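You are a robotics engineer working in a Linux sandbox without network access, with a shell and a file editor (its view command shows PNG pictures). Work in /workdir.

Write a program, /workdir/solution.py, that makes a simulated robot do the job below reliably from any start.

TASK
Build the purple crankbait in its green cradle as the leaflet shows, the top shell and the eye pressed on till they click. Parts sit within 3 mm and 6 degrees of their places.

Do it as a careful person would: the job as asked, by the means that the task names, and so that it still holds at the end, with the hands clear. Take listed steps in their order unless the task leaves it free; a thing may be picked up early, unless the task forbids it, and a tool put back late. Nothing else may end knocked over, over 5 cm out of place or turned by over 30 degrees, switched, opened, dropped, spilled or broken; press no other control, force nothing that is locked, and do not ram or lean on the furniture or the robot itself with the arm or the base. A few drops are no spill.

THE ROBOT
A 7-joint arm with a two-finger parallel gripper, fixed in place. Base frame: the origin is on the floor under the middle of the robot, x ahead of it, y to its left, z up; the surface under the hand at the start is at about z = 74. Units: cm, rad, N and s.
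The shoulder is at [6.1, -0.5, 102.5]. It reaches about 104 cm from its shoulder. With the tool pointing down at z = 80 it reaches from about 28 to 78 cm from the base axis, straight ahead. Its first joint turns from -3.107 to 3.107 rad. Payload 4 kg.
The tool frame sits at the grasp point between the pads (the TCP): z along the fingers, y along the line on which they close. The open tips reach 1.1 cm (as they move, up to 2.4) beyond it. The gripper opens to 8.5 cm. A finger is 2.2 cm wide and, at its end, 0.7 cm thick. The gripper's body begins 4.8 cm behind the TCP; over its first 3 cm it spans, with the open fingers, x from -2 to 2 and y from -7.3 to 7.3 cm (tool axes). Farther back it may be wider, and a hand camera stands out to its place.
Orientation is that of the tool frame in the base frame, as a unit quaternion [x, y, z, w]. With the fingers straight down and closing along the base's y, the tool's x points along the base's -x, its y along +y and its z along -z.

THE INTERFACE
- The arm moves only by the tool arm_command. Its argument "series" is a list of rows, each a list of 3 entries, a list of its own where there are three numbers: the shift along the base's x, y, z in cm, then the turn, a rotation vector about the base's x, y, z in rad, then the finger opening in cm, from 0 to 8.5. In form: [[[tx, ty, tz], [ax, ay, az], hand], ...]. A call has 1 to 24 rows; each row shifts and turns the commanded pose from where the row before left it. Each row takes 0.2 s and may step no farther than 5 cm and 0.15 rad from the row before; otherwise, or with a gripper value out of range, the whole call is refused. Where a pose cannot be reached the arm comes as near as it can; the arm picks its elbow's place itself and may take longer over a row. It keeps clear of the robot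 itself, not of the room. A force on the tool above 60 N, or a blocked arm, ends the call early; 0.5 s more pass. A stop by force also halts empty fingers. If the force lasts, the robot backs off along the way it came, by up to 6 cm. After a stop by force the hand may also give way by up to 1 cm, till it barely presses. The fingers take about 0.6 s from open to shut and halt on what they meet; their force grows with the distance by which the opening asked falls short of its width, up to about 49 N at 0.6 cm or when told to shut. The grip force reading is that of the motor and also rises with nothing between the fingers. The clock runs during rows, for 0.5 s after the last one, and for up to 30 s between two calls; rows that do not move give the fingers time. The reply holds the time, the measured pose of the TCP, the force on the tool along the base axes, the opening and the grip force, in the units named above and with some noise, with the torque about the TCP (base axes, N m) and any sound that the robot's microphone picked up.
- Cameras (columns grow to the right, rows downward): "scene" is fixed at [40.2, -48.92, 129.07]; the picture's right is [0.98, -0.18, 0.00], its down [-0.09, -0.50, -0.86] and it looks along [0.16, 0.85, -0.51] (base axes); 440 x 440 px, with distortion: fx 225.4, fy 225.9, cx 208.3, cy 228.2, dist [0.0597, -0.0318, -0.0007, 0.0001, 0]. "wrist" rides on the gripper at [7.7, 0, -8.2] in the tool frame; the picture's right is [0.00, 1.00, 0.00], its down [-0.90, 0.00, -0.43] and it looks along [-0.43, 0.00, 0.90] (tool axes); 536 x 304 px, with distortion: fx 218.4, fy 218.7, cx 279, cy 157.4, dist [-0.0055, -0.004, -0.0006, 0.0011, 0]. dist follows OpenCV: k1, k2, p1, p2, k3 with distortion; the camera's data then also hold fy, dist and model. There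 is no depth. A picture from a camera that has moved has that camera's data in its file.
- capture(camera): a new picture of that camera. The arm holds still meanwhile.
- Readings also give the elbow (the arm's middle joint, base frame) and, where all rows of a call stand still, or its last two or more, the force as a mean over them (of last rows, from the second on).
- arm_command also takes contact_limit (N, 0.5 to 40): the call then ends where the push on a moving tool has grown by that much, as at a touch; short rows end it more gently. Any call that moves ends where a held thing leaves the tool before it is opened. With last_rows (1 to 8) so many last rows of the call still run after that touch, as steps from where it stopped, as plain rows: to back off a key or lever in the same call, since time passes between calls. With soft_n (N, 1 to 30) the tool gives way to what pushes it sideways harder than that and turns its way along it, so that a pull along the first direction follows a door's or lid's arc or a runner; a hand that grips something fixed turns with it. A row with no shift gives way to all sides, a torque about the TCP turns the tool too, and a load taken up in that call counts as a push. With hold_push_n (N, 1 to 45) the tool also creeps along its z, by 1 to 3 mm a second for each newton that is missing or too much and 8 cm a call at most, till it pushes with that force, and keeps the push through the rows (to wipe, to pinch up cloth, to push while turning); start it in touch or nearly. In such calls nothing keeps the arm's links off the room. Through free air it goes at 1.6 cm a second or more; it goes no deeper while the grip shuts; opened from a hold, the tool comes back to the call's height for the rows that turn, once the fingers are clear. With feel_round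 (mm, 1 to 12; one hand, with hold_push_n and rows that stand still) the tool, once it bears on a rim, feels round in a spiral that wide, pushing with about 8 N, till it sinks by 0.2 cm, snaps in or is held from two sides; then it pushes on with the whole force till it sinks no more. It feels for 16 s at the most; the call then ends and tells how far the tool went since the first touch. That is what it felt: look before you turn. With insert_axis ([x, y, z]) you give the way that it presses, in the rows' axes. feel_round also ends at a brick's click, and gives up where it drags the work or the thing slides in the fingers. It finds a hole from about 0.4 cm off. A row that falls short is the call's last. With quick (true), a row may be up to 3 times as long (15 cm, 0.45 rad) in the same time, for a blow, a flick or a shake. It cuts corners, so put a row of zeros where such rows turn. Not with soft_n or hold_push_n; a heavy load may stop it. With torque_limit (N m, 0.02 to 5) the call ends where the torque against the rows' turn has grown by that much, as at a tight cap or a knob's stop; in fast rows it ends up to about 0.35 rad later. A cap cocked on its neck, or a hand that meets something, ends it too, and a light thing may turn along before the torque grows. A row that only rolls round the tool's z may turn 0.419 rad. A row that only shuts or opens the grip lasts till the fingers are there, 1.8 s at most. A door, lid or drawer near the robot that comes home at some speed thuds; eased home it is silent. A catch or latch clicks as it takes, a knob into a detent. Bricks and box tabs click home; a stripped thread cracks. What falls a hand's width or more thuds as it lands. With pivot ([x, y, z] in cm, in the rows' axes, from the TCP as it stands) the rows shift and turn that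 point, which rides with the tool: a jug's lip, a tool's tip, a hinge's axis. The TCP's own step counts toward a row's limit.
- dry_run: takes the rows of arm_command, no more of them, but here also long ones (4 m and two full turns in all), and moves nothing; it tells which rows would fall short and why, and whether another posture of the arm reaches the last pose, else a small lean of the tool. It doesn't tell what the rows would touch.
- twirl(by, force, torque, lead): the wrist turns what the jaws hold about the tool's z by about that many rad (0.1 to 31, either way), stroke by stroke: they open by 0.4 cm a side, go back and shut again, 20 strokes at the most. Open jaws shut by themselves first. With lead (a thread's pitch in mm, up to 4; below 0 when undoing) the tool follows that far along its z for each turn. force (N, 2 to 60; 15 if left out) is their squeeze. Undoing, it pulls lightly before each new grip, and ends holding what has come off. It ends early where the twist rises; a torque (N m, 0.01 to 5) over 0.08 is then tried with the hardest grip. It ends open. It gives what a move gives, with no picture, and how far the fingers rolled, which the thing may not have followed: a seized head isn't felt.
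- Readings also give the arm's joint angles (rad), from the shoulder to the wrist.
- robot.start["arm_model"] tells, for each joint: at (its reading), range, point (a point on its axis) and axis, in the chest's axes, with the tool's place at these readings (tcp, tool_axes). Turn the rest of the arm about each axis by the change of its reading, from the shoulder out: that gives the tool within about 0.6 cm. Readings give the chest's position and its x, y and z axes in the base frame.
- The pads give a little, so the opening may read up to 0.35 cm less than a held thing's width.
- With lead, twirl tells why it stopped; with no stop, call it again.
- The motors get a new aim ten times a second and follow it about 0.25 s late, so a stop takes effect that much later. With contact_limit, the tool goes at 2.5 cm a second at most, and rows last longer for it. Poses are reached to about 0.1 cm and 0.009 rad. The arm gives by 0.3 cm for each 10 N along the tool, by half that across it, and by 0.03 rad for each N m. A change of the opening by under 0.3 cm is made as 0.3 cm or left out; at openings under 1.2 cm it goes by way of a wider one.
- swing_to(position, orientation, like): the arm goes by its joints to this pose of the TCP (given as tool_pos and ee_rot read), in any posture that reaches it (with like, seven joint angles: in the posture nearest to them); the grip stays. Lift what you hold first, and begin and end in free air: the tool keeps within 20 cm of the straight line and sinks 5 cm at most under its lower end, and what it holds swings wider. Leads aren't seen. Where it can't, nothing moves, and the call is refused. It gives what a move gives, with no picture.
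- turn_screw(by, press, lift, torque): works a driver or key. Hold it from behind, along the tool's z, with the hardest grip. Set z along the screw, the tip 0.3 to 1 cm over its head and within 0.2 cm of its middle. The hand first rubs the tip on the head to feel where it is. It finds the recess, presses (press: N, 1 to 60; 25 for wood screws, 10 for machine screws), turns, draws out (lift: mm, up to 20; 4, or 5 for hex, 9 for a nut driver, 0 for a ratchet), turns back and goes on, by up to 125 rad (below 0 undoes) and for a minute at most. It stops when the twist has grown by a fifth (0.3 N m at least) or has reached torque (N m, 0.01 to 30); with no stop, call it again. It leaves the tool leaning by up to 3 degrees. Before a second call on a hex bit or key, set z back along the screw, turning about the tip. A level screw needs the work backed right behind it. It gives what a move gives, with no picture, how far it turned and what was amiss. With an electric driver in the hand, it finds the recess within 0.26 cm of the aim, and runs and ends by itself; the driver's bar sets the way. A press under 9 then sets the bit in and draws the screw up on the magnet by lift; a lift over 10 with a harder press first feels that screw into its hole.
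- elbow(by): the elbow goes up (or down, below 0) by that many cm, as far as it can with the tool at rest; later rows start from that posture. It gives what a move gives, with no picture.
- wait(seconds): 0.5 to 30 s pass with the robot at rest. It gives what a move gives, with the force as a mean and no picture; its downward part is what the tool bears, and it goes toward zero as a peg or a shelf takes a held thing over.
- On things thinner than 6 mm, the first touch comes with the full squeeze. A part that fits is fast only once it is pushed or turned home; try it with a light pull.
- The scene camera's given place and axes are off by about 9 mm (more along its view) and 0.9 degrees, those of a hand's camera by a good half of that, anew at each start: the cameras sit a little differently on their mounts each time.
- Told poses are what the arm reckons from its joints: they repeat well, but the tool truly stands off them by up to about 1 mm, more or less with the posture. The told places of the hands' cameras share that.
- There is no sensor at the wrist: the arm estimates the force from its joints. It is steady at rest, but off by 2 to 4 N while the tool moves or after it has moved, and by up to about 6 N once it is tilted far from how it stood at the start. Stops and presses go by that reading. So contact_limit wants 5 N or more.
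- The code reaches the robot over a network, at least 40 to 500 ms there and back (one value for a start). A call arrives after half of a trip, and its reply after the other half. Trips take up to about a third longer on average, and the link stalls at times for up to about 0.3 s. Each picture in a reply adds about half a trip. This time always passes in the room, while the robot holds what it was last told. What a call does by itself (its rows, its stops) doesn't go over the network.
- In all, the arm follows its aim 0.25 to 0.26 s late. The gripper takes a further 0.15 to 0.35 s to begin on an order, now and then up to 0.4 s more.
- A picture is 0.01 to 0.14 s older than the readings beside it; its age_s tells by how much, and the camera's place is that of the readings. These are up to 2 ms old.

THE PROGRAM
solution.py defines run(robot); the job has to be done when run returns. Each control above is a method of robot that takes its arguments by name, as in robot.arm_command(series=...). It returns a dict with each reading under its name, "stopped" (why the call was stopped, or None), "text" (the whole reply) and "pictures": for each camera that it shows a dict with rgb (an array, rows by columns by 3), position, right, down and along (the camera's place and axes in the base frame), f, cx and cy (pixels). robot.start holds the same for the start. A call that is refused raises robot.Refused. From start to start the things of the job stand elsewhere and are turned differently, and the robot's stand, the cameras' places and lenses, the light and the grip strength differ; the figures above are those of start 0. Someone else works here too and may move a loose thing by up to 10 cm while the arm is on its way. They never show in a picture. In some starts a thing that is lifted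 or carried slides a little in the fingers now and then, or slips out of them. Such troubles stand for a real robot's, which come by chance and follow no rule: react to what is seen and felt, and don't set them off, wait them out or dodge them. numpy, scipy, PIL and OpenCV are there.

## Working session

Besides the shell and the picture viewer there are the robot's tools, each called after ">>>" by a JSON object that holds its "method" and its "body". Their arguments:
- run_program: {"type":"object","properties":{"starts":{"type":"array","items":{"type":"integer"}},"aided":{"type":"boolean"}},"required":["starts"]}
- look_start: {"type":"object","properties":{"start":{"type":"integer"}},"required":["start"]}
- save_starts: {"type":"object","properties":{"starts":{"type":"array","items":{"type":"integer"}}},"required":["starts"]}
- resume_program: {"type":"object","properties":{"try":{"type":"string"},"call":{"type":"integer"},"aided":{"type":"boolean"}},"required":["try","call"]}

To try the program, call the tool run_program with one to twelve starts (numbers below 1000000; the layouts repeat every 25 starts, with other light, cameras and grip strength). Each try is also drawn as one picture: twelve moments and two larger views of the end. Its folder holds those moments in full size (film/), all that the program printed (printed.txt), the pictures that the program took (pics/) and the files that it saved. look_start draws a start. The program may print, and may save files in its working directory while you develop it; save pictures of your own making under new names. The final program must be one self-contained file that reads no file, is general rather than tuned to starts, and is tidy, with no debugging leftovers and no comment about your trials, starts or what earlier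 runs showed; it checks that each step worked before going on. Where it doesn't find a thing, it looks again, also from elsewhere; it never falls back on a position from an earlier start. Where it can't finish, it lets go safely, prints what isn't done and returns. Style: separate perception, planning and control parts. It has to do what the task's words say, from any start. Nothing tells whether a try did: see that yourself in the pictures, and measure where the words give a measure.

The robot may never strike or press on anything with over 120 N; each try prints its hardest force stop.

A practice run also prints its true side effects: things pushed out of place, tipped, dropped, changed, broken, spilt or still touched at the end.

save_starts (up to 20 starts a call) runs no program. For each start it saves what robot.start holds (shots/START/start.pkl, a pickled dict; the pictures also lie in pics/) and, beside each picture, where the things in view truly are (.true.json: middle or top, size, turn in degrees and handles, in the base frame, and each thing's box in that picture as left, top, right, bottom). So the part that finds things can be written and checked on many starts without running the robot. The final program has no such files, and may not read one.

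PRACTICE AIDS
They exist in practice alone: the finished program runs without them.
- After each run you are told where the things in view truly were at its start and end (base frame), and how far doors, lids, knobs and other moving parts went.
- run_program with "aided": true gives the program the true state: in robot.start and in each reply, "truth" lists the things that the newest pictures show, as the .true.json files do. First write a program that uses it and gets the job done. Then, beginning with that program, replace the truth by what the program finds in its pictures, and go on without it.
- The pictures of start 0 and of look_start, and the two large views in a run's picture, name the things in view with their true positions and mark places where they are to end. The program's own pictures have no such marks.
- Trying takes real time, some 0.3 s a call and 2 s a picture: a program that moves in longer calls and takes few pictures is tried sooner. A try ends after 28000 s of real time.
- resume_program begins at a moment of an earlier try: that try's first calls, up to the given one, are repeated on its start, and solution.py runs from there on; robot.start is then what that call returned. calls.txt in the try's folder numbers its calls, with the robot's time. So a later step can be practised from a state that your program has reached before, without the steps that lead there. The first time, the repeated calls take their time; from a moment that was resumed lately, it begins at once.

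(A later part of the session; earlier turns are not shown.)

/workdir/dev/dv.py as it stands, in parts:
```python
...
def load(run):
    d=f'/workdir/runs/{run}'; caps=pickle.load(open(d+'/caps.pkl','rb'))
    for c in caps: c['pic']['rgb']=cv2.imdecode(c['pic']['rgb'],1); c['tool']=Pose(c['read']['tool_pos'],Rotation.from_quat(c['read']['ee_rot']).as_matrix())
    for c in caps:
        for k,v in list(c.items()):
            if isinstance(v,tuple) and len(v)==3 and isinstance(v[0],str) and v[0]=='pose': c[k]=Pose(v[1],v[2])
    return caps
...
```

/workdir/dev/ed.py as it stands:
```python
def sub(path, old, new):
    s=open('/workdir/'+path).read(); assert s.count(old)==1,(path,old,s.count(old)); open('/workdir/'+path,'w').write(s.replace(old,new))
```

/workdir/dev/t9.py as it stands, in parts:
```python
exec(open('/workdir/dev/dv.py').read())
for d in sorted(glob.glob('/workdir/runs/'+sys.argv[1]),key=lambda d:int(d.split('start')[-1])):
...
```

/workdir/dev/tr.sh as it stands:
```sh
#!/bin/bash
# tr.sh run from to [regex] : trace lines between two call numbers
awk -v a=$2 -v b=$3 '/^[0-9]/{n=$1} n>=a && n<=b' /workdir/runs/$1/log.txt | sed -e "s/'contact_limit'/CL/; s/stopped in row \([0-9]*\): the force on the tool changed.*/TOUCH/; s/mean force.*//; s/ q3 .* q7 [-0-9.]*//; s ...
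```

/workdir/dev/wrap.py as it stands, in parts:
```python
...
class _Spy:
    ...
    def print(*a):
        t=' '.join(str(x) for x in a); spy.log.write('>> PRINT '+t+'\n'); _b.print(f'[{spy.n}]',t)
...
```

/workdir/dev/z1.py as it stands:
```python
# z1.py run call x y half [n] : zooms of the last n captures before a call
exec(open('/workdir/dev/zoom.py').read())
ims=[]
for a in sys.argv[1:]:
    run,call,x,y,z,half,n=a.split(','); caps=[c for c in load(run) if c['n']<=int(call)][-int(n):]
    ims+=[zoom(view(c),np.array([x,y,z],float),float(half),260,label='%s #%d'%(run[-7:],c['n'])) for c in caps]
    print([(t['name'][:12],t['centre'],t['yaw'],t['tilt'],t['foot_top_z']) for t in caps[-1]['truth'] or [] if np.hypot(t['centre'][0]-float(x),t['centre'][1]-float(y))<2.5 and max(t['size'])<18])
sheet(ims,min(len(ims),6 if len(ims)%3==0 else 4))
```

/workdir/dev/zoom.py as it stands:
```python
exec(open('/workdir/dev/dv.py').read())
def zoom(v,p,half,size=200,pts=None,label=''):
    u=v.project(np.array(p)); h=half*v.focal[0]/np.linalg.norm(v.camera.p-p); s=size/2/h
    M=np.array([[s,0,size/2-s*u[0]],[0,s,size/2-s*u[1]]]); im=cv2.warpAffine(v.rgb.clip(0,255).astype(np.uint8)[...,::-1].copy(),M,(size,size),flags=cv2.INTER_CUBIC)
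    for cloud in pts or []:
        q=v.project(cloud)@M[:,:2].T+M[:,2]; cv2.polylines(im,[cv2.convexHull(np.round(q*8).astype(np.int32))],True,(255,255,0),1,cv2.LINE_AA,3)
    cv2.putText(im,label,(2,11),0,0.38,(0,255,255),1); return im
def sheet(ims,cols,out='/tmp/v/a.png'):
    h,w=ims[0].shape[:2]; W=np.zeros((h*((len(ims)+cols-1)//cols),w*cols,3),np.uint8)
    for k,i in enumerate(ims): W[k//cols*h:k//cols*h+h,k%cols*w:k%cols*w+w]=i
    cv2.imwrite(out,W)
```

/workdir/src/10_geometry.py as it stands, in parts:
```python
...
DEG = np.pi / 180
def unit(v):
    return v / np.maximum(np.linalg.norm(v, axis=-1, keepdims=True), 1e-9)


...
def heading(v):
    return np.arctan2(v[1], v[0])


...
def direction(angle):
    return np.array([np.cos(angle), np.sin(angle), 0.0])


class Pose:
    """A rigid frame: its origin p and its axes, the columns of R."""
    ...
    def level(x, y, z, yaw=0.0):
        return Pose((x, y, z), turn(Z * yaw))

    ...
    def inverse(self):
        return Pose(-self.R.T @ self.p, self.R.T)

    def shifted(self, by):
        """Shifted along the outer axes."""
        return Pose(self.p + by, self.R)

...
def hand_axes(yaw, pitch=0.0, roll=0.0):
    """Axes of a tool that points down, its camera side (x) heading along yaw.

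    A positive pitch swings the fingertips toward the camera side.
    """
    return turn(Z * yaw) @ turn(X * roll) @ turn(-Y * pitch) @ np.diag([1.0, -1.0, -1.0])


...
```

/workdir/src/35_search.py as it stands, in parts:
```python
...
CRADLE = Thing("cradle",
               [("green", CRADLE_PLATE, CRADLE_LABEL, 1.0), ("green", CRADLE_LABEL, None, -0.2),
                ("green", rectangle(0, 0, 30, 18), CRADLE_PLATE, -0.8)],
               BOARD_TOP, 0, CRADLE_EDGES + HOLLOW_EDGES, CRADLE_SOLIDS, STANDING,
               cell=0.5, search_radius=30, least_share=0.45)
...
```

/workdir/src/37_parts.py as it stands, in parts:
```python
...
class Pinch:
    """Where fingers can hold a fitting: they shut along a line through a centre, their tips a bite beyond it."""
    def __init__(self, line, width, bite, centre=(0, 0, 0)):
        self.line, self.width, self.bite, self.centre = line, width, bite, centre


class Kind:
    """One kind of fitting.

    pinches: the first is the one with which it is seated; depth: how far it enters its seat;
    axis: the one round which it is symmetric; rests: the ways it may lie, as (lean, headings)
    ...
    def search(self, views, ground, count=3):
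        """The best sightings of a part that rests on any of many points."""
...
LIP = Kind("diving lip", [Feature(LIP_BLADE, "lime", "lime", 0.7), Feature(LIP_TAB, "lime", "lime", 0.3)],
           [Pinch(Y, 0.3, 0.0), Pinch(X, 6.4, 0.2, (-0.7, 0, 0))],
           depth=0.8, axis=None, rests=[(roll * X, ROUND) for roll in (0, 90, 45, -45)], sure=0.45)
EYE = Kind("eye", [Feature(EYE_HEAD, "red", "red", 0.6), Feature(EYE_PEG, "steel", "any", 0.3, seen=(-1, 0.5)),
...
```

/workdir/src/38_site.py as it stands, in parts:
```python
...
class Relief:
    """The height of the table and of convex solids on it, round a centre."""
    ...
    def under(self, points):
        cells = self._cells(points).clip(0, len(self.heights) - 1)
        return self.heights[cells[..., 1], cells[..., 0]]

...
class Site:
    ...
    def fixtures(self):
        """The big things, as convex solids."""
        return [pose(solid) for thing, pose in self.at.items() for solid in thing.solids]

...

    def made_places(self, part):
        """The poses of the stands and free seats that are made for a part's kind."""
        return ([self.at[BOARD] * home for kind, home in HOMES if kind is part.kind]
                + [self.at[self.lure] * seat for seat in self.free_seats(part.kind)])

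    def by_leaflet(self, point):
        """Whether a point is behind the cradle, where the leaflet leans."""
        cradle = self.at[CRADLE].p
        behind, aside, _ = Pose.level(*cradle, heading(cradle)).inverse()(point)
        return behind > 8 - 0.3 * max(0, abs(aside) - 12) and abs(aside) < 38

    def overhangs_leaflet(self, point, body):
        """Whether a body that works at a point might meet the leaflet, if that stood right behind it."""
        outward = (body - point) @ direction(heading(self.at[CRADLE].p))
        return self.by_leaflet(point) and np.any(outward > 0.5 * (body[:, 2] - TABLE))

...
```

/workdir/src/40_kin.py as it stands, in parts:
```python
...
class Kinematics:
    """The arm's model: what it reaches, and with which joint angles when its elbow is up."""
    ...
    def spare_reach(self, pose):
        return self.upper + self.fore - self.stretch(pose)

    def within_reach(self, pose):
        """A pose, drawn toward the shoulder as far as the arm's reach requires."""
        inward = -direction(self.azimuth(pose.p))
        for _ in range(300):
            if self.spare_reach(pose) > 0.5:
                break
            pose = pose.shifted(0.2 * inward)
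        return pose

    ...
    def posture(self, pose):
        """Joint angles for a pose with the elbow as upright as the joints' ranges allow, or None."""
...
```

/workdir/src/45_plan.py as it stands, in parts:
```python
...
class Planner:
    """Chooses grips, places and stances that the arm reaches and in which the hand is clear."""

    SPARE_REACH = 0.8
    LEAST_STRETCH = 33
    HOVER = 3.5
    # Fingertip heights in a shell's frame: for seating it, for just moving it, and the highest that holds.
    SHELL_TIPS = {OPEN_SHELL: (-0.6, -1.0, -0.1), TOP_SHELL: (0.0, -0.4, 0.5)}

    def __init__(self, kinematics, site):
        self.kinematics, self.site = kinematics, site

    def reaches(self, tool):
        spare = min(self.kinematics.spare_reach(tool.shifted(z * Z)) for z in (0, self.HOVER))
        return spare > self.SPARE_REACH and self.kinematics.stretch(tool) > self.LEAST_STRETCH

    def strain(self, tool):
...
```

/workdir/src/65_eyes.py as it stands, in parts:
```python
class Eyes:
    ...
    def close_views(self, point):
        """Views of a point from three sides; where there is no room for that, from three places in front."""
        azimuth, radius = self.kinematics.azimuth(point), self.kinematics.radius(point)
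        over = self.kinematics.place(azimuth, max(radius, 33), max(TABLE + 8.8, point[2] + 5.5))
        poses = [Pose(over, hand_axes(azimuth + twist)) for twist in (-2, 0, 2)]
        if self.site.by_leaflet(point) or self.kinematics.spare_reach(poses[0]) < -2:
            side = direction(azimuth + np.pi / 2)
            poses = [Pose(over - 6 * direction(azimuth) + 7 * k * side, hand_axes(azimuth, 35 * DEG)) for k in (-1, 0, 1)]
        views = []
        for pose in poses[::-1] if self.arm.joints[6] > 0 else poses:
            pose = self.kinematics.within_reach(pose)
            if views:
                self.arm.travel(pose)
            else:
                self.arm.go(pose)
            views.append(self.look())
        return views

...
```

>>> {"method": "run_program", "body": {"starts": [14,15,16,17,18,19], "aided": true}}

```text
start 14: the program ran to its end; ended at 1114 s after 708 calls; force stops 0; side effects: none; picture: runs/026_start14/film.png
truly, at the start (base frame, cm): lure cradle middle [62.2, -0.4, 75.2], turned -77.0 degrees; open lure shell middle [51.5, 37.8, 76.1], turned -111.0 degrees; rattle ball middle [48.7, -23.6, 76.5], turned 0.0 degrees; rattle ball middle [48.6, -28.6, 76.5], turned 0.0 degrees; rattle ball middle [48.6, -33.6, 76.5], turned 0.0 degrees; lead ballast middle [60.9, -23.7, 76.7], turned 0.0 degrees; lead ballast middle [60.8, -28.7, 76.7], turned 0.0 degrees; brass swivel middle [54.2, -23.7, 76.5], turned 0.0 degrees; brass swivel middle [54.2, -28.7, 76.5], turned 0.0 degrees; brass swivel middle [54.1, -33.7, 76.5], turned 0.0 degrees; diving lip middle [62.0, -35.2, 77.2], turned 0.0 degrees; top lure shell middle [65.4, 28.3, 76.5], turned -94.0 degrees; crankbait eye middle [50.8, -37.6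, 76.3], turned -90.0 degrees; shell board middle [60.4, 28.6, 75.3], turned -94.0 degrees; crankbait leaflet middle [83.6, 0.4, 87.3], turned -90.0 degrees
truly, at the end (base frame, cm): lure cradle middle [62.2, -0.4, 75.2], turned -77.0 degrees; open lure shell middle [62.3, -0.4, 76.7], turned -77.0 degrees; rattle ball middle [62.6, 3.2, 77.2], turned -78.0 degrees; rattle ball middle [63.2, 1.3, 77.2], turned -18.0 degrees; rattle ball middle [63.5, -0.7, 77.2], turned -77.0 degrees; lead ballast middle [60.2, 2.7, 77.2], turned -77.0 degrees; lead ballast middle [61.5, -1.9, 77.2], turned 103.0 degrees; brass swivel middle [60.6, 7.7, 77.2], turned 103.0 degrees; brass swivel middle [59.8, 0.2, 77.2], turned -167.0 degrees; brass swivel middle [64.2, -8.3, 77.2], turned -77.0 degrees; diving lip middle [66.2, -17.1, 74.1], turned 39.0 degrees; top lure shell middle [65.4, 28.3, 76.5], turned -94.0 degrees; crankbait leaflet middle [83.6, 0.4, 87.3], turned -90.0 degrees; fittings board middle [55.8, -29.7, 75.2], turned -90.0 degrees
[38] DROP open shell [62.  15.2 83.6]
[40] Trouble: the part slipped out of the fingers
[130] DROP ballast [62.2 -6.1 83.5]
[132] Trouble: the part slipped out of the fingers
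[220] DROP rattle ball [ 56.9 -17.1  83.5]
[222] Trouble: the part slipped out of the fingers
[418] DROP diving lip [ 63.7 -11.3  83.5]
[420] Trouble: the part slipped out of the fingers
[447] Trouble: a diving lip lies where it cannot be gripped
[467] Trouble: a diving lip lies where it cannot be gripped
[487] Trouble: a diving lip lies where it cannot be gripped
[507] Trouble: a diving lip lies where it cannot be gripped
[527] Trouble: a diving lip lies where it cannot be gripped
[547] Trouble: a diving lip lies where it cannot be gripped
[567] Trouble: a diving lip lies where it cannot be gripped
[587] Trouble: a diving lip lies where it cannot be gripped
[607] Trouble: a diving lip lies where it cannot be gripped
[627] Trouble: a diving lip lies where it cannot be gripped
[647] Trouble: a diving lip lies where it cannot be gripped
[667] Trouble: a diving lip lies where it cannot be gripped
[687] Trouble: a diving lip lies where it cannot be gripped
[707] Trouble: a diving lip cannot be brought into its seat
[708] Not done: one diving lip is not in its seat; one eye is not in its seat; the top shell is not pressed on; the eye is not pressed in.

start 15: the program ran to its end; ended at 1649 s after 1056 calls; force stops 0; side effects: none; picture: runs/026_start15/film.png
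truly, at the start (base frame, cm): lure cradle middle [57.8, -10.0, 75.2], turned -105.0 degrees; open lure shell middle [61.2, 28.6, 76.5], turned -89.0 degrees; rattle ball middle [52.4, -31.4, 76.5], turned -6.0 degrees; rattle ball middle [51.9, -36.3, 76.5], turned -6.0 degrees; rattle ball middle [51.3, -41.3, 76.5], turned -6.0 degrees; lead ballast middle [64.5, -32.6, 76.7], turned -6.0 degrees; lead ballast middle [64.0, -37.6, 76.7], turned -6.0 degrees; brass swivel middle [57.9, -31.9, 76.5], turned -6.0 degrees; brass swivel middle [57.4, -36.9, 76.5], turned -6.0 degrees; brass swivel middle [56.8, -41.9, 76.5], turned -6.0 degrees; diving lip middle [64.5, -44.2, 77.2], turned -6.0 degrees; top lure shell middle [69.8, 23.7, 76.5], turned -98.0 degrees; crankbait eye middle [53.1, -45.5, 76.3], turned -96.0 degrees
truly, at the end (base frame, cm): lure cradle middle [57.8, -10.0, 75.2], turned -105.0 degrees; brass swivel middle [60.3, -2.3, 77.2], turned 74.0 degrees; brass swivel middle [56.1, -8.4, 77.2], turned 164.0 degrees; diving lip middle [57.2, -1.7, 77.2], turned 120.0 degrees; top lure shell middle [58.0, -10.1, 77.9], turned -105.0 degrees; crankbait eye middle [59.8, -4.2, 78.6], turned -48.0 degrees; crankbait leaflet middle [84.7, -19.8, 87.3], turned -85.0 degrees; shell board middle [69.4, 23.7, 75.3], turned -99.0 degrees; fittings board middle [58.9, -38.1, 75.2], turned -96.0 degrees
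[38] DROP open shell [63.1 20.  83.5]
[40] Trouble: the part slipped out of the fingers
[124] DROP ballast [ 61.2 -23.   83.5]
[126] Trouble: the part slipped out of the fingers
[162] Trouble: the part slipped out of the fingers
[233] DROP rattle ball [ 56.4 -22.6  83.5]
[235] Trouble: the part slipped out of the fingers
[300] DROP rattle ball [ 54.4 -31.3  83.6]
[302] Trouble: the part slipped out of the fingers
[366] DROP rattle ball [ 58.2 -20.5  83.6]
[368] Trouble: the part slipped out of the fingers
[431] DROP swivel [59.8 -4.4 83.6]
[433] Trouble: the part slipped out of the fingers
[473] Trouble: the fingers shut to 0.59 cm on a part 0.90 cm wide
[594] DROP swivel [ 57.4 -24.8  83.6]
[596] Trouble: the part slipped out of the fingers
[669] DROP diving lip [ 65.9 -32.6  83.6]
[671] Trouble: the part slipped out of the fingers
[706] Trouble: the part slipped out of the fingers
[774] DROP top shell [65.8 10.  83.5]
[776] Trouble: the part slipped out of the fingers
[935] DROP eye [ 57.7 -34.9  83.7]
[937] Trouble: the part slipped out of the fingers
[1056] The crankbait is built.

start 16: the program ran to its end; ended at 1482 s after 817 calls; force stops 0; side effects: none; picture: runs/026_start16/film.png
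truly, at the start (base frame, cm): lure cradle middle [55.0, -0.2, 75.2], turned -179.0 degrees; open lure shell middle [62.8, 21.3, 76.5], turned 28.0 degrees; rattle ball middle [52.9, -31.3, 76.5], turned 17.0 degrees; rattle ball middle [54.3, -36.1, 76.5], turned 17.0 degrees; lead ballast middle [63.1, -22.9, 76.7], turned 17.0 degrees; lead ballast middle [64.5, -27.7, 76.7], turned 17.0 degrees; brass swivel middle [58.1, -29.7, 76.5], turned 17.0 degrees; brass swivel middle [59.6, -34.4, 76.5], turned 17.0 degrees; diving lip middle [67.6, -33.6, 77.2], turned 17.0 degrees; top lure shell middle [70.1, 33.8, 76.3], turned -165.0 degrees; crankbait eye middle [57.6, -39.2, 76.3], turned -73.0 degrees; towel tray middle [38.5, -80.7, 75.1], turned -90.0 degrees
truly, at the end (base frame, cm): lure cradle middle [55.0, -0.2, 75.2], turned -179.0 degrees; open lure shell middle [55.1, -0.1, 76.7], turned 180.0 degrees; brass swivel middle [63.3, -0.4, 77.2], turned 0.0 degrees; brass swivel middle [56.2, 2.1, 77.2], turned 89.0 degrees; brass swivel middle [47.0, -0.1, 77.2], turned -180.0 degrees; diving lip middle [62.9, 2.8, 77.2], turned 46.0 degrees; top lure shell middle [55.1, -0.1, 77.9], turned -180.0 degrees; crankbait eye middle [61.3, -0.3, 78.6], turned -15.0 degrees; crankbait leaflet middle [86.5, -6.0, 87.3], turned -90.0 degrees; shell board middle [70.6, 27.6, 75.3], turned -85.0 degrees; fittings board middle [60.0, -30.1, 75.2], turned -73.0 degrees
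[72] DROP ballast [ 62.  -11.9  83.6]
[74] Trouble: the part slipped out of the fingers
[135] DROP ballast [ 64.6 -27.8  83.4]
[137] Trouble: the part slipped out of the fingers
[228] DROP rattle ball [ 55.  -17.9  83.4]
[230] Trouble: the part slipped out of the fingers
[374] DROP swivel [ 58.4 -24.3  83.5]
[376] Trouble: the part slipped out of the fingers
[506] DROP diving lip [ 68.2 -33.3  83.5]
[508] Trouble: the part slipped out of the fingers
[600] DROP top shell [57.1 11.5 83.5]
[602] Trouble: the part slipped out of the fingers
[664] DROP eye [ 60.2 -32.   83.8]
[666] Trouble: the part slipped out of the fingers
[709] Trouble: the fingers shut to 0.96 cm on a part 1.30 cm wide
[739] Trouble: the arm fell short of a pose
[817] The crankbait is built.

start 17: the program ran to its end; ended at 1251 s after 729 calls; force stops 0; side effects: none; picture: runs/026_start17/film.png
truly, at the start (base frame, cm): lure cradle middle [27.9, -61.4, 75.2], turned -88.0 degrees; open lure shell middle [58.6, -50.7, 76.4], turned 141.0 degrees; lead ballast middle [14.4, -68.2, 76.7], turned -93.0 degrees; lead ballast middle [9.4, -68.0, 76.7], turned -93.0 degrees; brass swivel middle [4.7, -61.1, 76.5], turned -93.0 degrees; diving lip middle [2.8, -68.9, 77.2], turned -93.0 degrees; top lure shell middle [59.2, -66.4, 76.5], turned -174.0 degrees
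truly, at the end (base frame, cm): lure cradle middle [27.9, -61.4, 75.2], turned -88.0 degrees; open lure shell middle [27.9, -61.5, 76.8], turned -87.0 degrees; rattle ball middle [28.8, -58.1, 77.2], turned -87.0 degrees; rattle ball middle [29.0, -59.1, 77.8], turned -87.0 degrees; rattle ball middle [4.9, -55.6, 76.5], turned -93.0 degrees; lead ballast middle [26.6, -58.2, 77.2], turned -87.0 degrees; lead ballast middle [26.9, -63.0, 77.2], turned -87.0 degrees; brass swivel middle [14.7, -61.5, 76.5], turned -93.0 degrees; brass swivel middle [9.7, -61.3, 76.5], turned -93.0 degrees; brass swivel middle [4.7, -61.1, 76.5], turned -93.0 degrees; diving lip middle [2.8, -68.9, 77.2], turned -93.0 degrees; crankbait eye middle [0.8, -57.6, 76.3], turned 177.0 degrees; fittings board middle [8.6, -62.9, 75.2], turned 177.0 degrees; crankbait leaflet middle [34.0, -86.5, 87.3], turned 180.0 degrees
[93] DROP ballast [ 26.8 -61.8  83.5]
[95] Trouble: the part slipped out of the fingers
[197] DROP rattle ball [ 28.9 -59.   82.8]
[199] Trouble: the part slipped out of the fingers
[250] Trouble: the fingers shut to 0.76 cm on a part 1.20 cm wide
[280] Trouble: the fingers shut to 0.69 cm on a part 1.20 cm wide
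[310] Trouble: the fingers do not get down beside a rattle ball
[342] Trouble: the fingers shut to 0.84 cm on a part 1.20 cm wide
[372] Trouble: the fingers shut to 0.80 cm on a part 1.20 cm wide
[425] Trouble: the fingers shut to 0.84 cm on a part 1.20 cm wide
[457] Trouble: the fingers shut to 0.71 cm on a part 1.20 cm wide
[487] Trouble: the fingers shut to 0.76 cm on a part 1.20 cm wide
[536] Trouble: the fingers do not get down beside a rattle ball
[614] Trouble: the fingers shut to 0.84 cm on a part 1.20 cm wide
[643] Trouble: the fingers shut to 0.71 cm on a part 1.20 cm wide
[674] Trouble: the fingers shut to 0.71 cm on a part 1.20 cm wide
[707] Trouble: the fingers do not get down beside a rattle ball
[728] Trouble: a rattle ball cannot be brought into its seat
[729] Not done: one rattle ball is not in its seat; one rattle ball is not in its seat; one swivel is not in its seat; one swivel is not in its seat; one swivel is not in its seat; one diving lip is not in its seat; one eye is not in its seat; the top shell is not pressed on; the eye is not pressed in.

start 18: the program ran to its end; ended at 2185 s after 1081 calls; force stops 0; side effects: none; picture: runs/026_start18/film.png
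truly, at the start (base frame, cm): lure cradle middle [62.5, 6.5, 75.2], turned 2.0 degrees; open lure shell middle [50.2, 22.6, 76.1], turned -162.0 degrees; rattle ball middle [54.0, -14.7, 76.5], turned -1.0 degrees; rattle ball middle [53.9, -19.7, 76.5], turned -1.0 degrees; rattle ball middle [53.7, -24.7, 76.5], turned -1.0 degrees; lead ballast middle [66.2, -15.0, 76.7], turned -1.0 degrees; lead ballast middle [66.1, -20.0, 76.7], turned -1.0 degrees; brass swivel middle [59.5, -14.9, 76.5], turned -1.0 degrees; brass swivel middle [59.4, -19.9, 76.5], turned -1.0 degrees; brass swivel middle [59.3, -24.9, 76.5], turned -1.0 degrees; diving lip middle [67.1, -26.6, 77.2], turned -1.0 degrees; top lure shell middle [61.9, 33.4, 76.5], turned -69.0 degrees; crankbait eye middle [55.8, -28.8, 76.3], turned -91.0 degrees; fittings board middle [61.0, -20.9, 75.2], turned -91.0 degrees
truly, at the end (base frame, cm): lure cradle middle [62.5, 6.5, 75.2], turned 2.0 degrees; open lure shell middle [62.7, 6.6, 76.8], turned 2.0 degrees; rattle ball middle [59.3, 7.6, 77.2], turned -68.0 degrees; rattle ball middle [61.2, 7.7, 77.2], turned 2.0 degrees; rattle ball middle [63.2, 7.7, 77.2], turned -7.0 degrees; lead ballast middle [59.2, 5.2, 77.2], turned 2.0 degrees; lead ballast middle [64.0, 5.5, 77.2], turned 2.0 degrees; brass swivel middle [54.4, 6.5, 77.2], turned -178.0 degrees; brass swivel middle [61.7, 4.3, 77.2], turned -88.0 degrees; brass swivel middle [70.8, 6.9, 77.2], turned 2.0 degrees; diving lip middle [62.3, -4.0, 74.1], turned -104.0 degrees; top lure shell middle [61.9, 33.4, 76.5], turned -69.0 degrees; fittings board middle [61.0, -21.0, 75.2], turned -91.0 degrees; crankbait leaflet middle [89.4, 1.7, 87.3], turned -87.0 degrees; shell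 board middle [57.2, 31.6, 75.3], turned -69.0 degrees
[98] DROP ballast [62.9  5.4 83.5]
[100] Trouble: the part slipped out of the fingers
[179] DROP rattle ball [58.1  7.5 83.5]
[181] Trouble: the part slipped out of the fingers
[246] Trouble: the fingers shut to 0.75 cm on a part 1.20 cm wide
[277] Trouble: the fingers shut to 0.80 cm on a part 1.20 cm wide
[431] Trouble: the arm fell short of a pose
[433] Trouble: the arm fell short of a pose
[524] DROP rattle ball [ 57.2 -18.2  83.5]
[526] Trouble: the part slipped out of the fingers
[562] Trouble: the part slipped out of the fingers
[688] DROP swivel [ 58.4 -25.   83.5]
[690] Trouble: the part slipped out of the fingers
[791] DROP diving lip [ 64.6 -13.7  83.5]
[793] Trouble: the part slipped out of the fingers
[820] Trouble: a diving lip lies where it cannot be gripped
[840] Trouble: a diving lip lies where it cannot be gripped
[860] Trouble: a diving lip lies where it cannot be gripped
[880] Trouble: a diving lip lies where it cannot be gripped
[900] Trouble: a diving lip lies where it cannot be gripped
[920] Trouble: a diving lip lies where it cannot be gripped
[940] Trouble: a diving lip lies where it cannot be gripped
[960] Trouble: a diving lip lies where it cannot be gripped
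[980] Trouble: a diving lip lies where it cannot be gripped
[1000] Trouble: a diving lip lies where it cannot be gripped
[1020] Trouble: a diving lip lies where it cannot be gripped
[1040] Trouble: a diving lip lies where it cannot be gripped
[1060] Trouble: a diving lip lies where it cannot be gripped
[1080] Trouble: a diving lip cannot be brought into its seat
[1081] Not done: one diving lip is not in its seat; one eye is not in its seat; the top shell is not pressed on; the eye is not pressed in.

start 19: the program ran to its end; ended at 1582 s after 796 calls; force stops 0; side effects: none; picture: runs/026_start19/film.png
truly, at the start (base frame, cm): lure cradle middle [49.2, -43.5, 75.2], turned -135.0 degrees; open lure shell middle [67.1, -16.1, 76.6], turned 108.0 degrees; top lure shell middle [72.7, -29.0, 76.5], turned -129.0 degrees; shell board middle [68.8, -25.8, 75.3], turned -129.0 degrees
truly, at the end (base frame, cm): lure cradle middle [49.2, -43.5, 75.2], turned -135.0 degrees; brass swivel middle [55.3, -38.0, 77.2], turned 45.0 degrees; brass swivel middle [48.4, -41.3, 77.2], turned 134.0 degrees; diving lip middle [52.8, -35.8, 77.2], turned 90.0 degrees; top lure shell middle [49.2, -43.6, 77.9], turned -136.0 degrees; crankbait eye middle [53.8, -39.4, 78.6], turned 120.0 degrees; crankbait leaflet middle [68.9, -60.5, 87.3], turned -134.0 degrees; shell board middle [68.8, -25.8, 75.3], turned -129.0 degrees; fittings board middle [29.1, -63.5, 75.2], turned -127.0 degrees
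[38] DROP open shell [ 62.5 -28.9  83.5]
[40] Trouble: the part slipped out of the fingers
[125] DROP ballast [ 43.  -53.9  83.5]
[127] Trouble: the part slipped out of the fingers
[298] DROP swivel [ 53.8 -39.2  83.5]
[300] Trouble: the part slipped out of the fingers
[444] DROP diving lip [ 48.1 -49.9  83.5]
[446] Trouble: the part slipped out of the fingers
[509] Trouble: the fingers shut to 5.28 cm on a part 6.40 cm wide
[607] DROP top shell [ 71.7 -27.7  83.5]
[609] Trouble: the part slipped out of the fingers
[675] DROP eye [ 37.1 -57.6  83.8]
[677] Trouble: the part slipped out of the fingers
[796] The crankbait is built.
```

```bash
cd /workdir && dev/tr.sh 026_start17 199 312 "_sightings|seating_grip|turning_grip|feel|PRINT|sits_in|found_in_seat.*=" 330 | sed 's/rattle ball@//; s/ y0 p0 r0//g; s/ y[-0-9]* p[-0-9]* r[-0-9]*)/)/g'; python dev/z1.py 026_start17,240,29.0,-59.1,77.8,3,6
```

```text
PRINT Trouble: the part slipped out of the fingers
_sightings([ 28.88 -59.02 80.45], ., [ 28.88 -59.02 74. ], 19, 0.30) = S(0.44 [ 22.65 -58.81 75.77]) S(0.43 [ 26.49 -54.27 77.77]) S(0.43 [ 22.93 -67.8 75.77]) 
_sightings([ 28.88 -59.02 80.45], ., [ 22.65 -58.81 75.77], 3.50, 0.20) = S(0.37 [ 22.25 -58.95 75.32]) S(0.28 [ 22.34 -58.89 75.77]) S(0.27 [ 20.26 -60.89 74.6 ]) 
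_sightings([ 28.88 -59.02 80.45], ., [ 26.49 -54.27 77.77], 3.50, 0.20) = S(0.36 [ 26.46 -54.31 77.37]) S(0.34 [ 25.95 -55.89 77.48]) S(0.34 [ 26.01 -56.02 77.77]) 
_sightings([ 28.88 -59.02 80.45], ., [ 22.93 -67.8 75.77], 3.50, 0.20) = S(0.44 [ 22.78 -68.13 75.31]) S(0.36 [ 22.73 -68.06 75.77]) S(0.22 [ 20.23 -68.3 74.6 ]) 
found_in_seat([ 28.88 -59.02 80.45]) = False [2.3s]
seating_grip([ 22.78 -68.13 75.31] y6 p2 r-3, [-1.4 1.2 0. ]) = Grip(c3.5 d0 [ 0.07 -0.12 2.25] y-21 p-3 r-178 w1.20 s2.50 hold [0. 0. 2.25]) 
PRINT Trouble: the fingers shut to 0.76 cm on a part 1.20 cm wide
_sightings([ 22.78 -68.13 75.31] y6 p2 r-3, ., [ 22.78 -68.13 75.31], 3.50, 0.20) = S(0.44 [ 22.8 -68.13 75.36]) S(0.37 [ 22.72 -68.06 75.77]) S(0.21 [ 20.02 -69.63 74.6 ]) 
found_in_seat([ 22.78 -68.13 75.31]) = False 
seating_grip([ 22.8 -68.13 75.36] y2 p3 r0, [-1.4 1.2 0. ]) = Grip(c2.9 d0 [0.1 0.02 2.15] y-167 p3 r180 w1.20 s2.50 hold [0. 0. 2.15]) 
PRINT Trouble: the fingers shut to 0.69 cm on a part 1.20 cm wide
_sightings([ 22.8 -68.13 75.36] y2 p3 r0, ., [ 22.8 -68.13 75.36], 3.50, 0.20) = S(0.44 [ 22.76 -68.15 75.34]) S(0.37 [ 22.73 -68.09 75.77]) S(0.22 [ 19.99 -65.97 74.6 ]) 
found_in_seat([ 22.8 -68.13 75.36]) = False 
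seating_grip([ 22.76 -68.15 75.34] y5 p1 r-1, [-1.4 1.2 0. ]) = Grip(c3.6 d0 [ 0.04 -0.02 2.15] y-95 p-0 r179 w1.20 s1.90 hold [0. 0. 2.15]) 
PRINT Trouble: the fingers do not get down beside a rattle ball
[]
```

View /tmp/v/a.png

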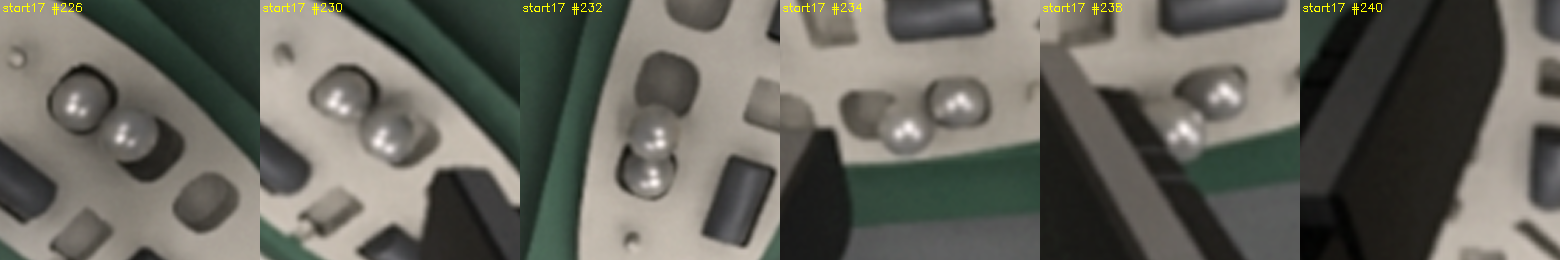

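```bash
cd /workdir && dev/tr.sh 026_start19 470 560 "_sightings|seating_grip|turning_grip|PRINT|bare_spot|CL|g: 5" 250 | sed 's/diving lip@//;s/_sightings([^=]*=/sight/' | head -30; echo; dev/tr.sh 026_start18 427 435 . 200;  echo; dev/tr.sh 026_start16 690 742 "_sightings|seating_grip|turning_grip|PRINT|bare_spot|CL|g: 0|^73[6-9]" 250 | sed 's/eye@//;s/_sightings([^=]*=/sight/'
```

```text
sight S(0.65 [ 48.16 -53.36 75.28] y65 p0 r90) S(0.60 [ 48.17 -53.37 75.28] y66 p1 r86) S(0.59 [ 48.14 -53.37 75.43] y65 p0 r-84) [3.8s]
seating_grip([ 48.16 -53.36 75.28] y65 p0 r90, [-8.39 -3.39 0. ] y-135 p0 r0) = None 
turning_grip([ 48.16 -53.36 75.28] y65 p0 r90) = Grip(c16.4 d0 [-0.7 1.8 0.06] y-90 p-70 r0 w6.40 s7.70 hold [-0.7 -1.8 -0.06] y90 p70 r-180) 
481 {CL: 6.0, d: [0.0, 0.01, -3.22], g: 7.7} p[47.91, -54.02, 76.97] F[0.4, 0.5, 2.2] gap 7.72/0.0 
482 {d: [0.0, 0.0, 0.0], g: 5.19} p[47.96, -54.07, 77.26] F[0.5, 1.2, 5.0] gap 6.4/50.5 
483 {d: [0.0, 0.0, 1.5], g: 5.19} p[47.86, -54.01, 78.5] F[0.7, 0.5, 0.5] gap 6.4/51.2 
bare_spot(., [ 47.86 -54.01 78.5 ] y155 p-20 r180, [-1.67 0.7 2.24] y0 p60 r-180) = [ 34.18 -36.36 74. ] y-142 p0 r0 
484 {d: [0.0, 0.0, 4.94], g: 5.19} p[47.89, -54.0, 83.48] F[-0.8, -0.3, 0.0] gap 6.4/50.7 
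485 {d: [-11.97, 18.12, 0.0], g: 5.19} p[35.97, -35.9, 83.5] F[-1.8, -1.1, 0.4] gap 6.4/51.0 
486 {d: [-0.01, 0.0, -3.26], g: 5.19} p[35.93, -35.94, 80.18] F[-1.8, -0.8, 0.4] gap 6.4/50.7 
487 {d: [0.0, 0.01, -1.99], g: 5.19} p[35.95, -35.87, 78.21] F[-1.2, 0.0, -1.2] gap 6.4/50.9 
488 {CL: 6.0, d: [-0.0, -0.01, -2.99], g: 5.19} p[35.99, -35.87, 76.37] F[-2.2, -0.1, 0.8] gap 6.4/50.6 TOUCH
sight S(0.77 [ 32.77 -37.28 74.15] y129 p0 r90) S(0.70 [ 32.77 -37.28 74.11] y129 p-1 r91) S(0.61 [ 32.69 -37.3 74.47] y130 p1 r78) [3.1s]
seating_grip([ 32.77 -37.28 74.15] y129 p0 r90, [-8.39 -3.39 0. ] y-135 p0 r0) = None 
turning_grip([ 32.77 -37.28 74.15] y129 p0 r90) = Grip(c11.3 d0 [-0.7 1.85 0.38] y-90 p50 r180 w6.40 s7.70 hold [-0.7 1.85 0.38] y-90 p50 r180) 
506 {CL: 6.0, d: [0.0, 0.01, -3.2], g: 7.7} p[33.51, -37.56, 75.89] F[-1.0, 0.4, 0.2] gap 7.72/0.1 
507 {d: [0.0, 0.0, 0.0], g: 5.19} p[33.6, -37.48, 76.28] F[-0.9, 3.7, 7.9] gap 5.28/1.8 
PRINT Trouble: the fingers shut to 5.28 cm on a part 6.40 cm wide
sight . 
sight S(0.73 [ 37.59 -32.33 74.15] y121 p0 r90) S(0.67 [ 37.6 -32.35 74.25] y121 p-0 r91) S(0.64 [ 37.39 -32.45 74.96] y124 p7 r60) [1.8s]
sight S(0.76 [ 37.63 -32.26 74.15] y120 p0 r90) S(0.69 [ 37.62 -32.26 74.09] y121 p0 r93) S(0.61 [ 37.56 -32.34 74.36] y122 p6 r77) [3.9s]
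seating_grip([ 37.63 -32.26 74.15] y120 p0 r90, [-8.39 -3.39 0. ] y-135 p0 r0) = None 
turning_grip([ 37.63 -32.26 74.15] y120 p0 r90) = Grip(c11.3 d0 [-0.7 1.85 0.38] y-90 p50 r180 w6.40 s7.70 hold [-0.7 1.85 0.38] y-90 p50 r180) 
552 {CL: 6.0, d: [-0.01, -0.0, -3.19], g: 7.7} p[38.37, -32.67, 76.11] F[-0.5, 0.7, 0.1] gap 7.72/0.1 
553 {d: [0.0, 0.0, 0.0], g: 5.19} p[38.37, -32.67, 76.14] F[-0.6, 0.5, 0.7] gap 6.4/51.1 
554 {d: [0.0, 0.0, 1.5], g: 5.19} p[38.36, -32.65, 77.66] F[-0.8, -0.2, -1.0] gap 6.4/51.1 
bare_spot(., [ 38.36 -32.65 77.66] y31 p-40 r-180, [-1.96 -0.7 2.43] y-0 p50 r-180) = [ 52.25 -19.01 74. ] y45 p0 r0 
555 {d: [0.0, 0.0, 5.96], g: 5.19} p[38.37, -32.7, 83.63] F[-1.2, -0.1, -0.6] gap 6.4/50.8 
556 {d: [13.02, 11.79, -0.03], g: 5.19} p[51.38, -20.82, 83.51] F[-0.4, 0.7, 0.9] gap 6.4/51.2 
557 {d: [-0.01, -0.02, -3.07], g: 5.19} p[51.34, -20.84, 80.59] F[-1.1, -0.5, 0.7] gap 6.4/50.5 

427 swing t902.1 {} p[67.67, 17.07, 93.97] F[2.6, -1.3, -0.4] gap 8.53/0.0 
428 capture #122
_sightings(rattle ball@[61.19 7.76 77.17] y2 p0 r0, ., [81. 10.53 74. ], 19, 0.30) = S(0.40 [69.36 1.4 75.76] y-2 p0 r0) S(0.39 [91.3 -5.54 74.6 ] y13 p0 r0) S(0.37 [69.37 1.34 75.75] y-13 p-1 r-2) 
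429 swing t905.9 {} p[84.8, -12.24, 87.02] F[-2.1, -0.9, 1.4] gap 8.53/0.6 
430 {d: [0.05, 0.11, -4.22], g: 8.5} p[85.07, -11.2, 85.15] F[-14.1, 7.0, 24.0] gap 8.47/0.0 
431 {d: [0.0, 0.0, 0.0], g: 8.5} p[85.0, -11.32, 84.95] F[-14.5, 6.2, 23.0] gap 8.47/0.0 
PRINT Trouble: the arm fell short of a pose
survey()
find(top shell, [62.05 33.49 75.52])
432 {d: [0.0, 0.0, 2.05], g: 8.5} p[84.7, -11.94, 85.03] F[-5.3, 1.2, 4.4] gap 8.6/0.6 
433 {d: [0.0, 0.0, 0.0], g: 8.5} p[84.71, -11.9, 85.04] F[-5.3, 1.2, 4.2] gap 8.6/0.9 
PRINT Trouble: the arm fell short of a pose
survey()
find(top shell, [62.05 33.49 75.52])
434 {d: [0.0, 0.0, 1.96], g: 8.5} p[84.88, -12.02, 86.75] F[-1.1, -0.1, 0.6] gap 8.53/0.0 
435 swing t915.4 {} p[54.22, 28.86, 101.03] F[-0.6, 0.4, -1.0] gap 8.53/0.1 

sight S(0.53 [ 70.3 -14.38 74.5 ] y-177 p-0 r180) S(0.53 [ 70.31 -14.31 74.54] y-123 p-49 r0) S(0.49 [ 70.32 -14.32 74.51] y-124 p-46 r-1) 
seating_grip([ 70.3 -14.38 74.5 ] y-177 p-0 r180, [-6.21 0.21 1.4 ] y0 p0 r0) = None [1.1s]
turning_grip([ 70.3 -14.38 74.5 ] y-177 p-0 r180) = Grip(c52.9 d0 [ 0.71 0.04 -2.13] y3 p40 r0 w1.30 s2.60 hold [ 0.71 0. -2.13] y0 p40 r0) [1.2s]
706 {CL: 6.0, d: [-0.0, -0.0, -3.19], g: 2.6} p[69.6, -14.39, 76.56] F[-2.6, 0.4, -0.6] gap 2.59/0.2 
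707 {d: [0.0, 0.0, 0.0], g: 0.85} p[69.6, -14.41, 76.6] F[-1.8, 0.6, 0.8] gap 0.96/2.9 
PRINT Trouble: the fingers shut to 0.96 cm on a part 1.30 cm wide
sight S(0.50 [ 70.75 -14.27 74.5 ] y179 p-0 r180) S(0.46 [ 70.65 -14.19 74.54] y-95 p-49 r0) S(0.45 [ 70.76 -14.27 74.52] y175 p1 r-177) 
seating_grip([ 70.75 -14.27 74.5 ] y179 p-0 r180, [-6.21 0.21 1.4 ] y0 p0 r0) = None [1.0s]
turning_grip([ 70.75 -14.27 74.5 ] y179 p-0 r180) = Grip(c54.3 d0 [ 0.48 -0.28 -2.17] y-31 p36 r-0 w1.30 s2.60 hold [-0.55 0. -2.17] y180 p36 r0) [1.2s]
734 {CL: 6.0, d: [-0.01, 0.0, -3.21], g: 2.6} p[70.3, -14.56, 76.6] F[-2.3, 0.8, -1.4] gap 2.59/0.1 
735 {d: [0.0, 0.0, 0.0], g: 0.85} p[70.29, -14.55, 76.62] F[-1.7, 0.7, -1.2] gap 1.15/17.7 
736 {d: [0.0, 0.0, 1.5], g: 0.85} p[70.27, -14.5, 78.08] F[-2.5, 1.4, -1.5] gap 1.15/18.4 
bare_spot(., [ 70.27 -14.5 78.08] y-150 p-36 r180, [-2.14 0. 2.15] y0 p60 r-180) = [ 49.63 -14.55 74. ] y-163 p0 r0 
737 {d: [0.0, 0.0, 5.35], g: 0.85} p[70.25, -14.54, 83.46] F[-3.2, 0.1, -1.0] gap 1.15/17.6 
738 {d: [-18.59, 0.63, 0.01], g: 0.85} p[52.66, -14.05, 83.47] F[-1.5, -1.3, -0.7] gap 1.15/17.9 out of reach, approached as far as the arm can: row 14 (row 14: joint 6 at its end (1 is at the shoulder); short by 0.3 cm and 0.0
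739 {d: [0.0, 0.0, 0.0], g: 0.85} p[52.67, -14.04, 83.43] F[-1.5, -1.2, -0.4] gap 1.15/18.0 
PRINT Trouble: the arm fell short of a pose
740 {d: [17.62, -0.51, 0.07], g: 0.85} p[70.25, -14.56, 83.51] F[-1.9, 1.3, -0.2] gap 1.15/18.0 
741 {d: [0.01, 0.0, -4.38], g: 0.85} p[70.31, -14.53, 79.21] F[-1.3, 0.9, -0.7] gap 1.15/17.7 
742 {CL: 6.0, d: [-0.0, -0.0, -3.5], g: 0.85} p[70.29, -14.57, 76.61] F[-2.6, 0.4, 0.1] gap 1.15/17.4 TOUCH
```

```bash
cd /workdir && python - <<'E'
import sys; sys.path.insert(0,'dev')
from ed import sub
sub('src/40_kin.py','''    def within_reach(self, pose):''','''    def spare_bend(self, pose):
        """How much farther the wrist could bend at a pose, with the elbow up."""
        stretch, along = self.stretch(pose), unit(pose.p - self.hand * pose.R[:, 2] - self.shoulder)
        cosine = min(1, (self.fore ** 2 + stretch ** 2 - self.upper ** 2) / (2 * self.fore * stretch))
        forearm = cosine * along - np.sqrt(1 - cosine ** 2) * unit(Z - along[2] * along)
        return self.limits[5, 1] - np.arccos(np.clip(forearm @ pose.R[:, 2], -1, 1))

    def within_reach(self, pose):''')
sub('src/45_plan.py','''        spare = min(self.kinematics.spare_reach(tool.shifted(z * Z)) for z in (0, self.HOVER))
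        return spare > self.SPARE_REACH and self.kinematics.stretch(tool) > self.LEAST_STRETCH
''','''        kinematics = self.kinematics
        return (min(kinematics.spare_reach(tool.shifted(z * Z)) for z in (0, self.HOVER)) > self.SPARE_REACH
                and kinematics.stretch(tool) > self.LEAST_STRETCH
                and kinematics.spare_bend(tool.shifted(2 * self.HOVER * Z)) > self.SPARE_BEND)
''')
sub('src/45_plan.py','''    LEAST_STRETCH = 33
''','''    SPARE_BEND = 0.12
    LEAST_STRETCH = 33
''')
sub('src/37_parts.py','''        self.line, self.width, self.bite, self.centre = line, width, bite, centre
''','''        self.line, self.width, self.bite, self.centre = line, width, bite, centre

    @staticmethod
    def between(a, b, bite):
        line = np.subtract(b, a)
        return Pinch(unit(line), np.linalg.norm(line), bite, a + line / 2)
''')
sub('src/37_parts.py','''           [Pinch(Y, 0.3, 0.0), Pinch(X, 6.4, 0.2, (-0.7, 0, 0))],
''','''           [Pinch(Y, 0.3, 0.0), Pinch(X, 6.4, 0.2, (-0.7, 0, 0)), Pinch(Z, 4.0, 0.2)]
           + [Pinch.between((x, 0, z), (1.5, 0, -2 * np.sign(z)), 0.2)
              for x, z in [(-1.35, 2), (-1.35, -2), (-3.9, 0.8), (-3.9, -0.8)]],
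''')
sub('src/38_site.py','''    def made_places(self, part):''','''    def sunk(self, part, pose):
        """Whether a part at a pose would be inside of what it lies on."""
        cloud = pose(part.kind.cloud)
        floor = Relief(self.fixtures(), pose.p, 6).under(cloud).min()
        return cloud[:, 2].min() < floor - (0.25 if floor < self.face_z - 0.1 else 1.0)

    def made_places(self, part):''')
sub('src/38_site.py','''    def by_leaflet(self, point):
        """Whether a point is behind the cradle, where the leaflet leans."""
        cradle = self.at[CRADLE].p
        behind, aside, _ = Pose.level(*cradle, heading(cradle)).inverse()(point)
        return behind > 8 - 0.3 * max(0, abs(aside) - 12) and abs(aside) < 38
''','''    def by_leaflet(self, point):
        """How far a point is into the space behind the cradle, where the leaflet leans."""
        cradle = self.at[CRADLE].p
        behind, aside, _ = Pose.level(*cradle, heading(cradle)).inverse()(point)
        return max(0, behind - 8 + 0.3 * max(0, abs(aside) - 12)) * (abs(aside) < 38)
''')
sub('src/38_site.py','return self.by_leaflet(point) and np.any','return self.by_leaflet(point) > 0 and np.any')
sub('src/65_eyes.py','''            side = direction(azimuth + np.pi / 2)
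            poses = [Pose(over - 6 * direction(azimuth) + 7 * k * side, hand_axes(azimuth, 35 * DEG)) for k in (-1, 0, 1)]
''','''            over = over - max(6, self.site.by_leaflet(point)) * direction(azimuth)
            poses = [Pose(over + aside * direction(azimuth + np.pi / 2), hand_axes(azimuth, 35 * DEG))
                     for aside in (-7, 0, 7)]
''')
E
python - <<'E'
exec(open('/workdir/dev/dv.py').read())
st=pickle.load(open('/workdir/shots/16/start.pkl','rb')); K=Kinematics(st); print(K.limits[5])
for p in [Pose((52.66,-14.05,83.47),hand_axes(-163*DEG,60*DEG)),Pose((52.66,-14.05,83.47),hand_axes(-163*DEG,40*DEG)),Pose((60,-14.05,83.47),hand_axes(0,-25*DEG))]:
    print(K.spare_bend(p),K.posture(p))
E
cat > dev/t11.py <<'E'
# all close-view sightings vs truth
exec(open('/workdir/dev/dv.py').read())
import re
NAME={'ballast':'lead ballast','rattle ball':'rattle ball','swivel':'brass swivel','diving lip':'diving lip','eye':'crankbait eye'}
res={}
for d in sorted(sum([glob.glob('/workdir/runs/'+a) for a in sys.argv[1:]],[])):
    caps=pickle.load(open(d+'/caps.pkl','rb')); k=0; seen=set()
    for l in open(d+'/log.txt'):
        m=re.match(r'\d+ capture #(\d+)',l)
        if m: k=int(m[1])
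        m=re.search(r'_sightings\((.*?)@.*3\.50, 0\.20\) = S\(([\d.]+) \[(.*?)\]',l)
        if m:
            p=np.array(m[3].split(),float); key=(m[1],tuple(np.round(p[:2])))
            if key in seen: continue
            seen.add(key)
            dist=min([np.linalg.norm(p-t['centre']) for c in caps[k-2:k+1] for t in c['truth'] or [] if t['name']==NAME[m[1]]]+[99])
            res.setdefault((m[1],dist<1.3),[]).append('%s'%m[2]+('' if dist<1.3 and float(m[2])>.48 or dist>1.3 and float(m[2])<.38 else '(%s#%d)'%(d.split('/')[-1].replace('_start','s'),caps[k]['n'])))
for k,v in sorted(res.items()): print(k,' '.join(sorted(v)))
E
python dev/t11.py '022_*' '025_*' '026_*'
```

```text
[-2.042  2.042]
-0.26391571571859185 None
0.27331978008960167 [-0.127  1.12   0.     0.898  0.273  1.769 -2.754]
0.3159517042539999 [-0.209  1.142 -0.     0.7    0.089  1.726  0.203]
('ballast', np.False_) 0.32
('ballast', np.True_) 0.49 0.53 0.59 0.60 0.61 0.65 0.65 0.65 0.67 0.69 0.72 0.87
('diving lip', np.True_) 0.53 0.64 0.65 0.67 0.69 0.72 0.73 0.75 0.75 0.76 0.77
('eye', False) 0.68(026s19#699)
('eye', np.True_) 0.50 0.50 0.53 0.55 0.58 0.66 0.66
('rattle ball', np.False_) 0.19 0.25 0.25 0.33 0.33 0.35 0.35 0.36 0.37 0.37 0.38(026s18#225) 0.43(026s18#298) 0.44(026s17#242) 0.44(026s18#237) 0.46(026s17#577) 0.49(026s18#208)
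('rattle ball', np.True_) 0.37(026s18#335) 0.38(026s17#594) 0.56 0.58 0.59 0.62 0.63 0.65 0.78
('swivel', np.True_) 0.52 0.53 0.55 0.56 0.57 0.58 0.59 0.59 0.61 0.63 0.69
```

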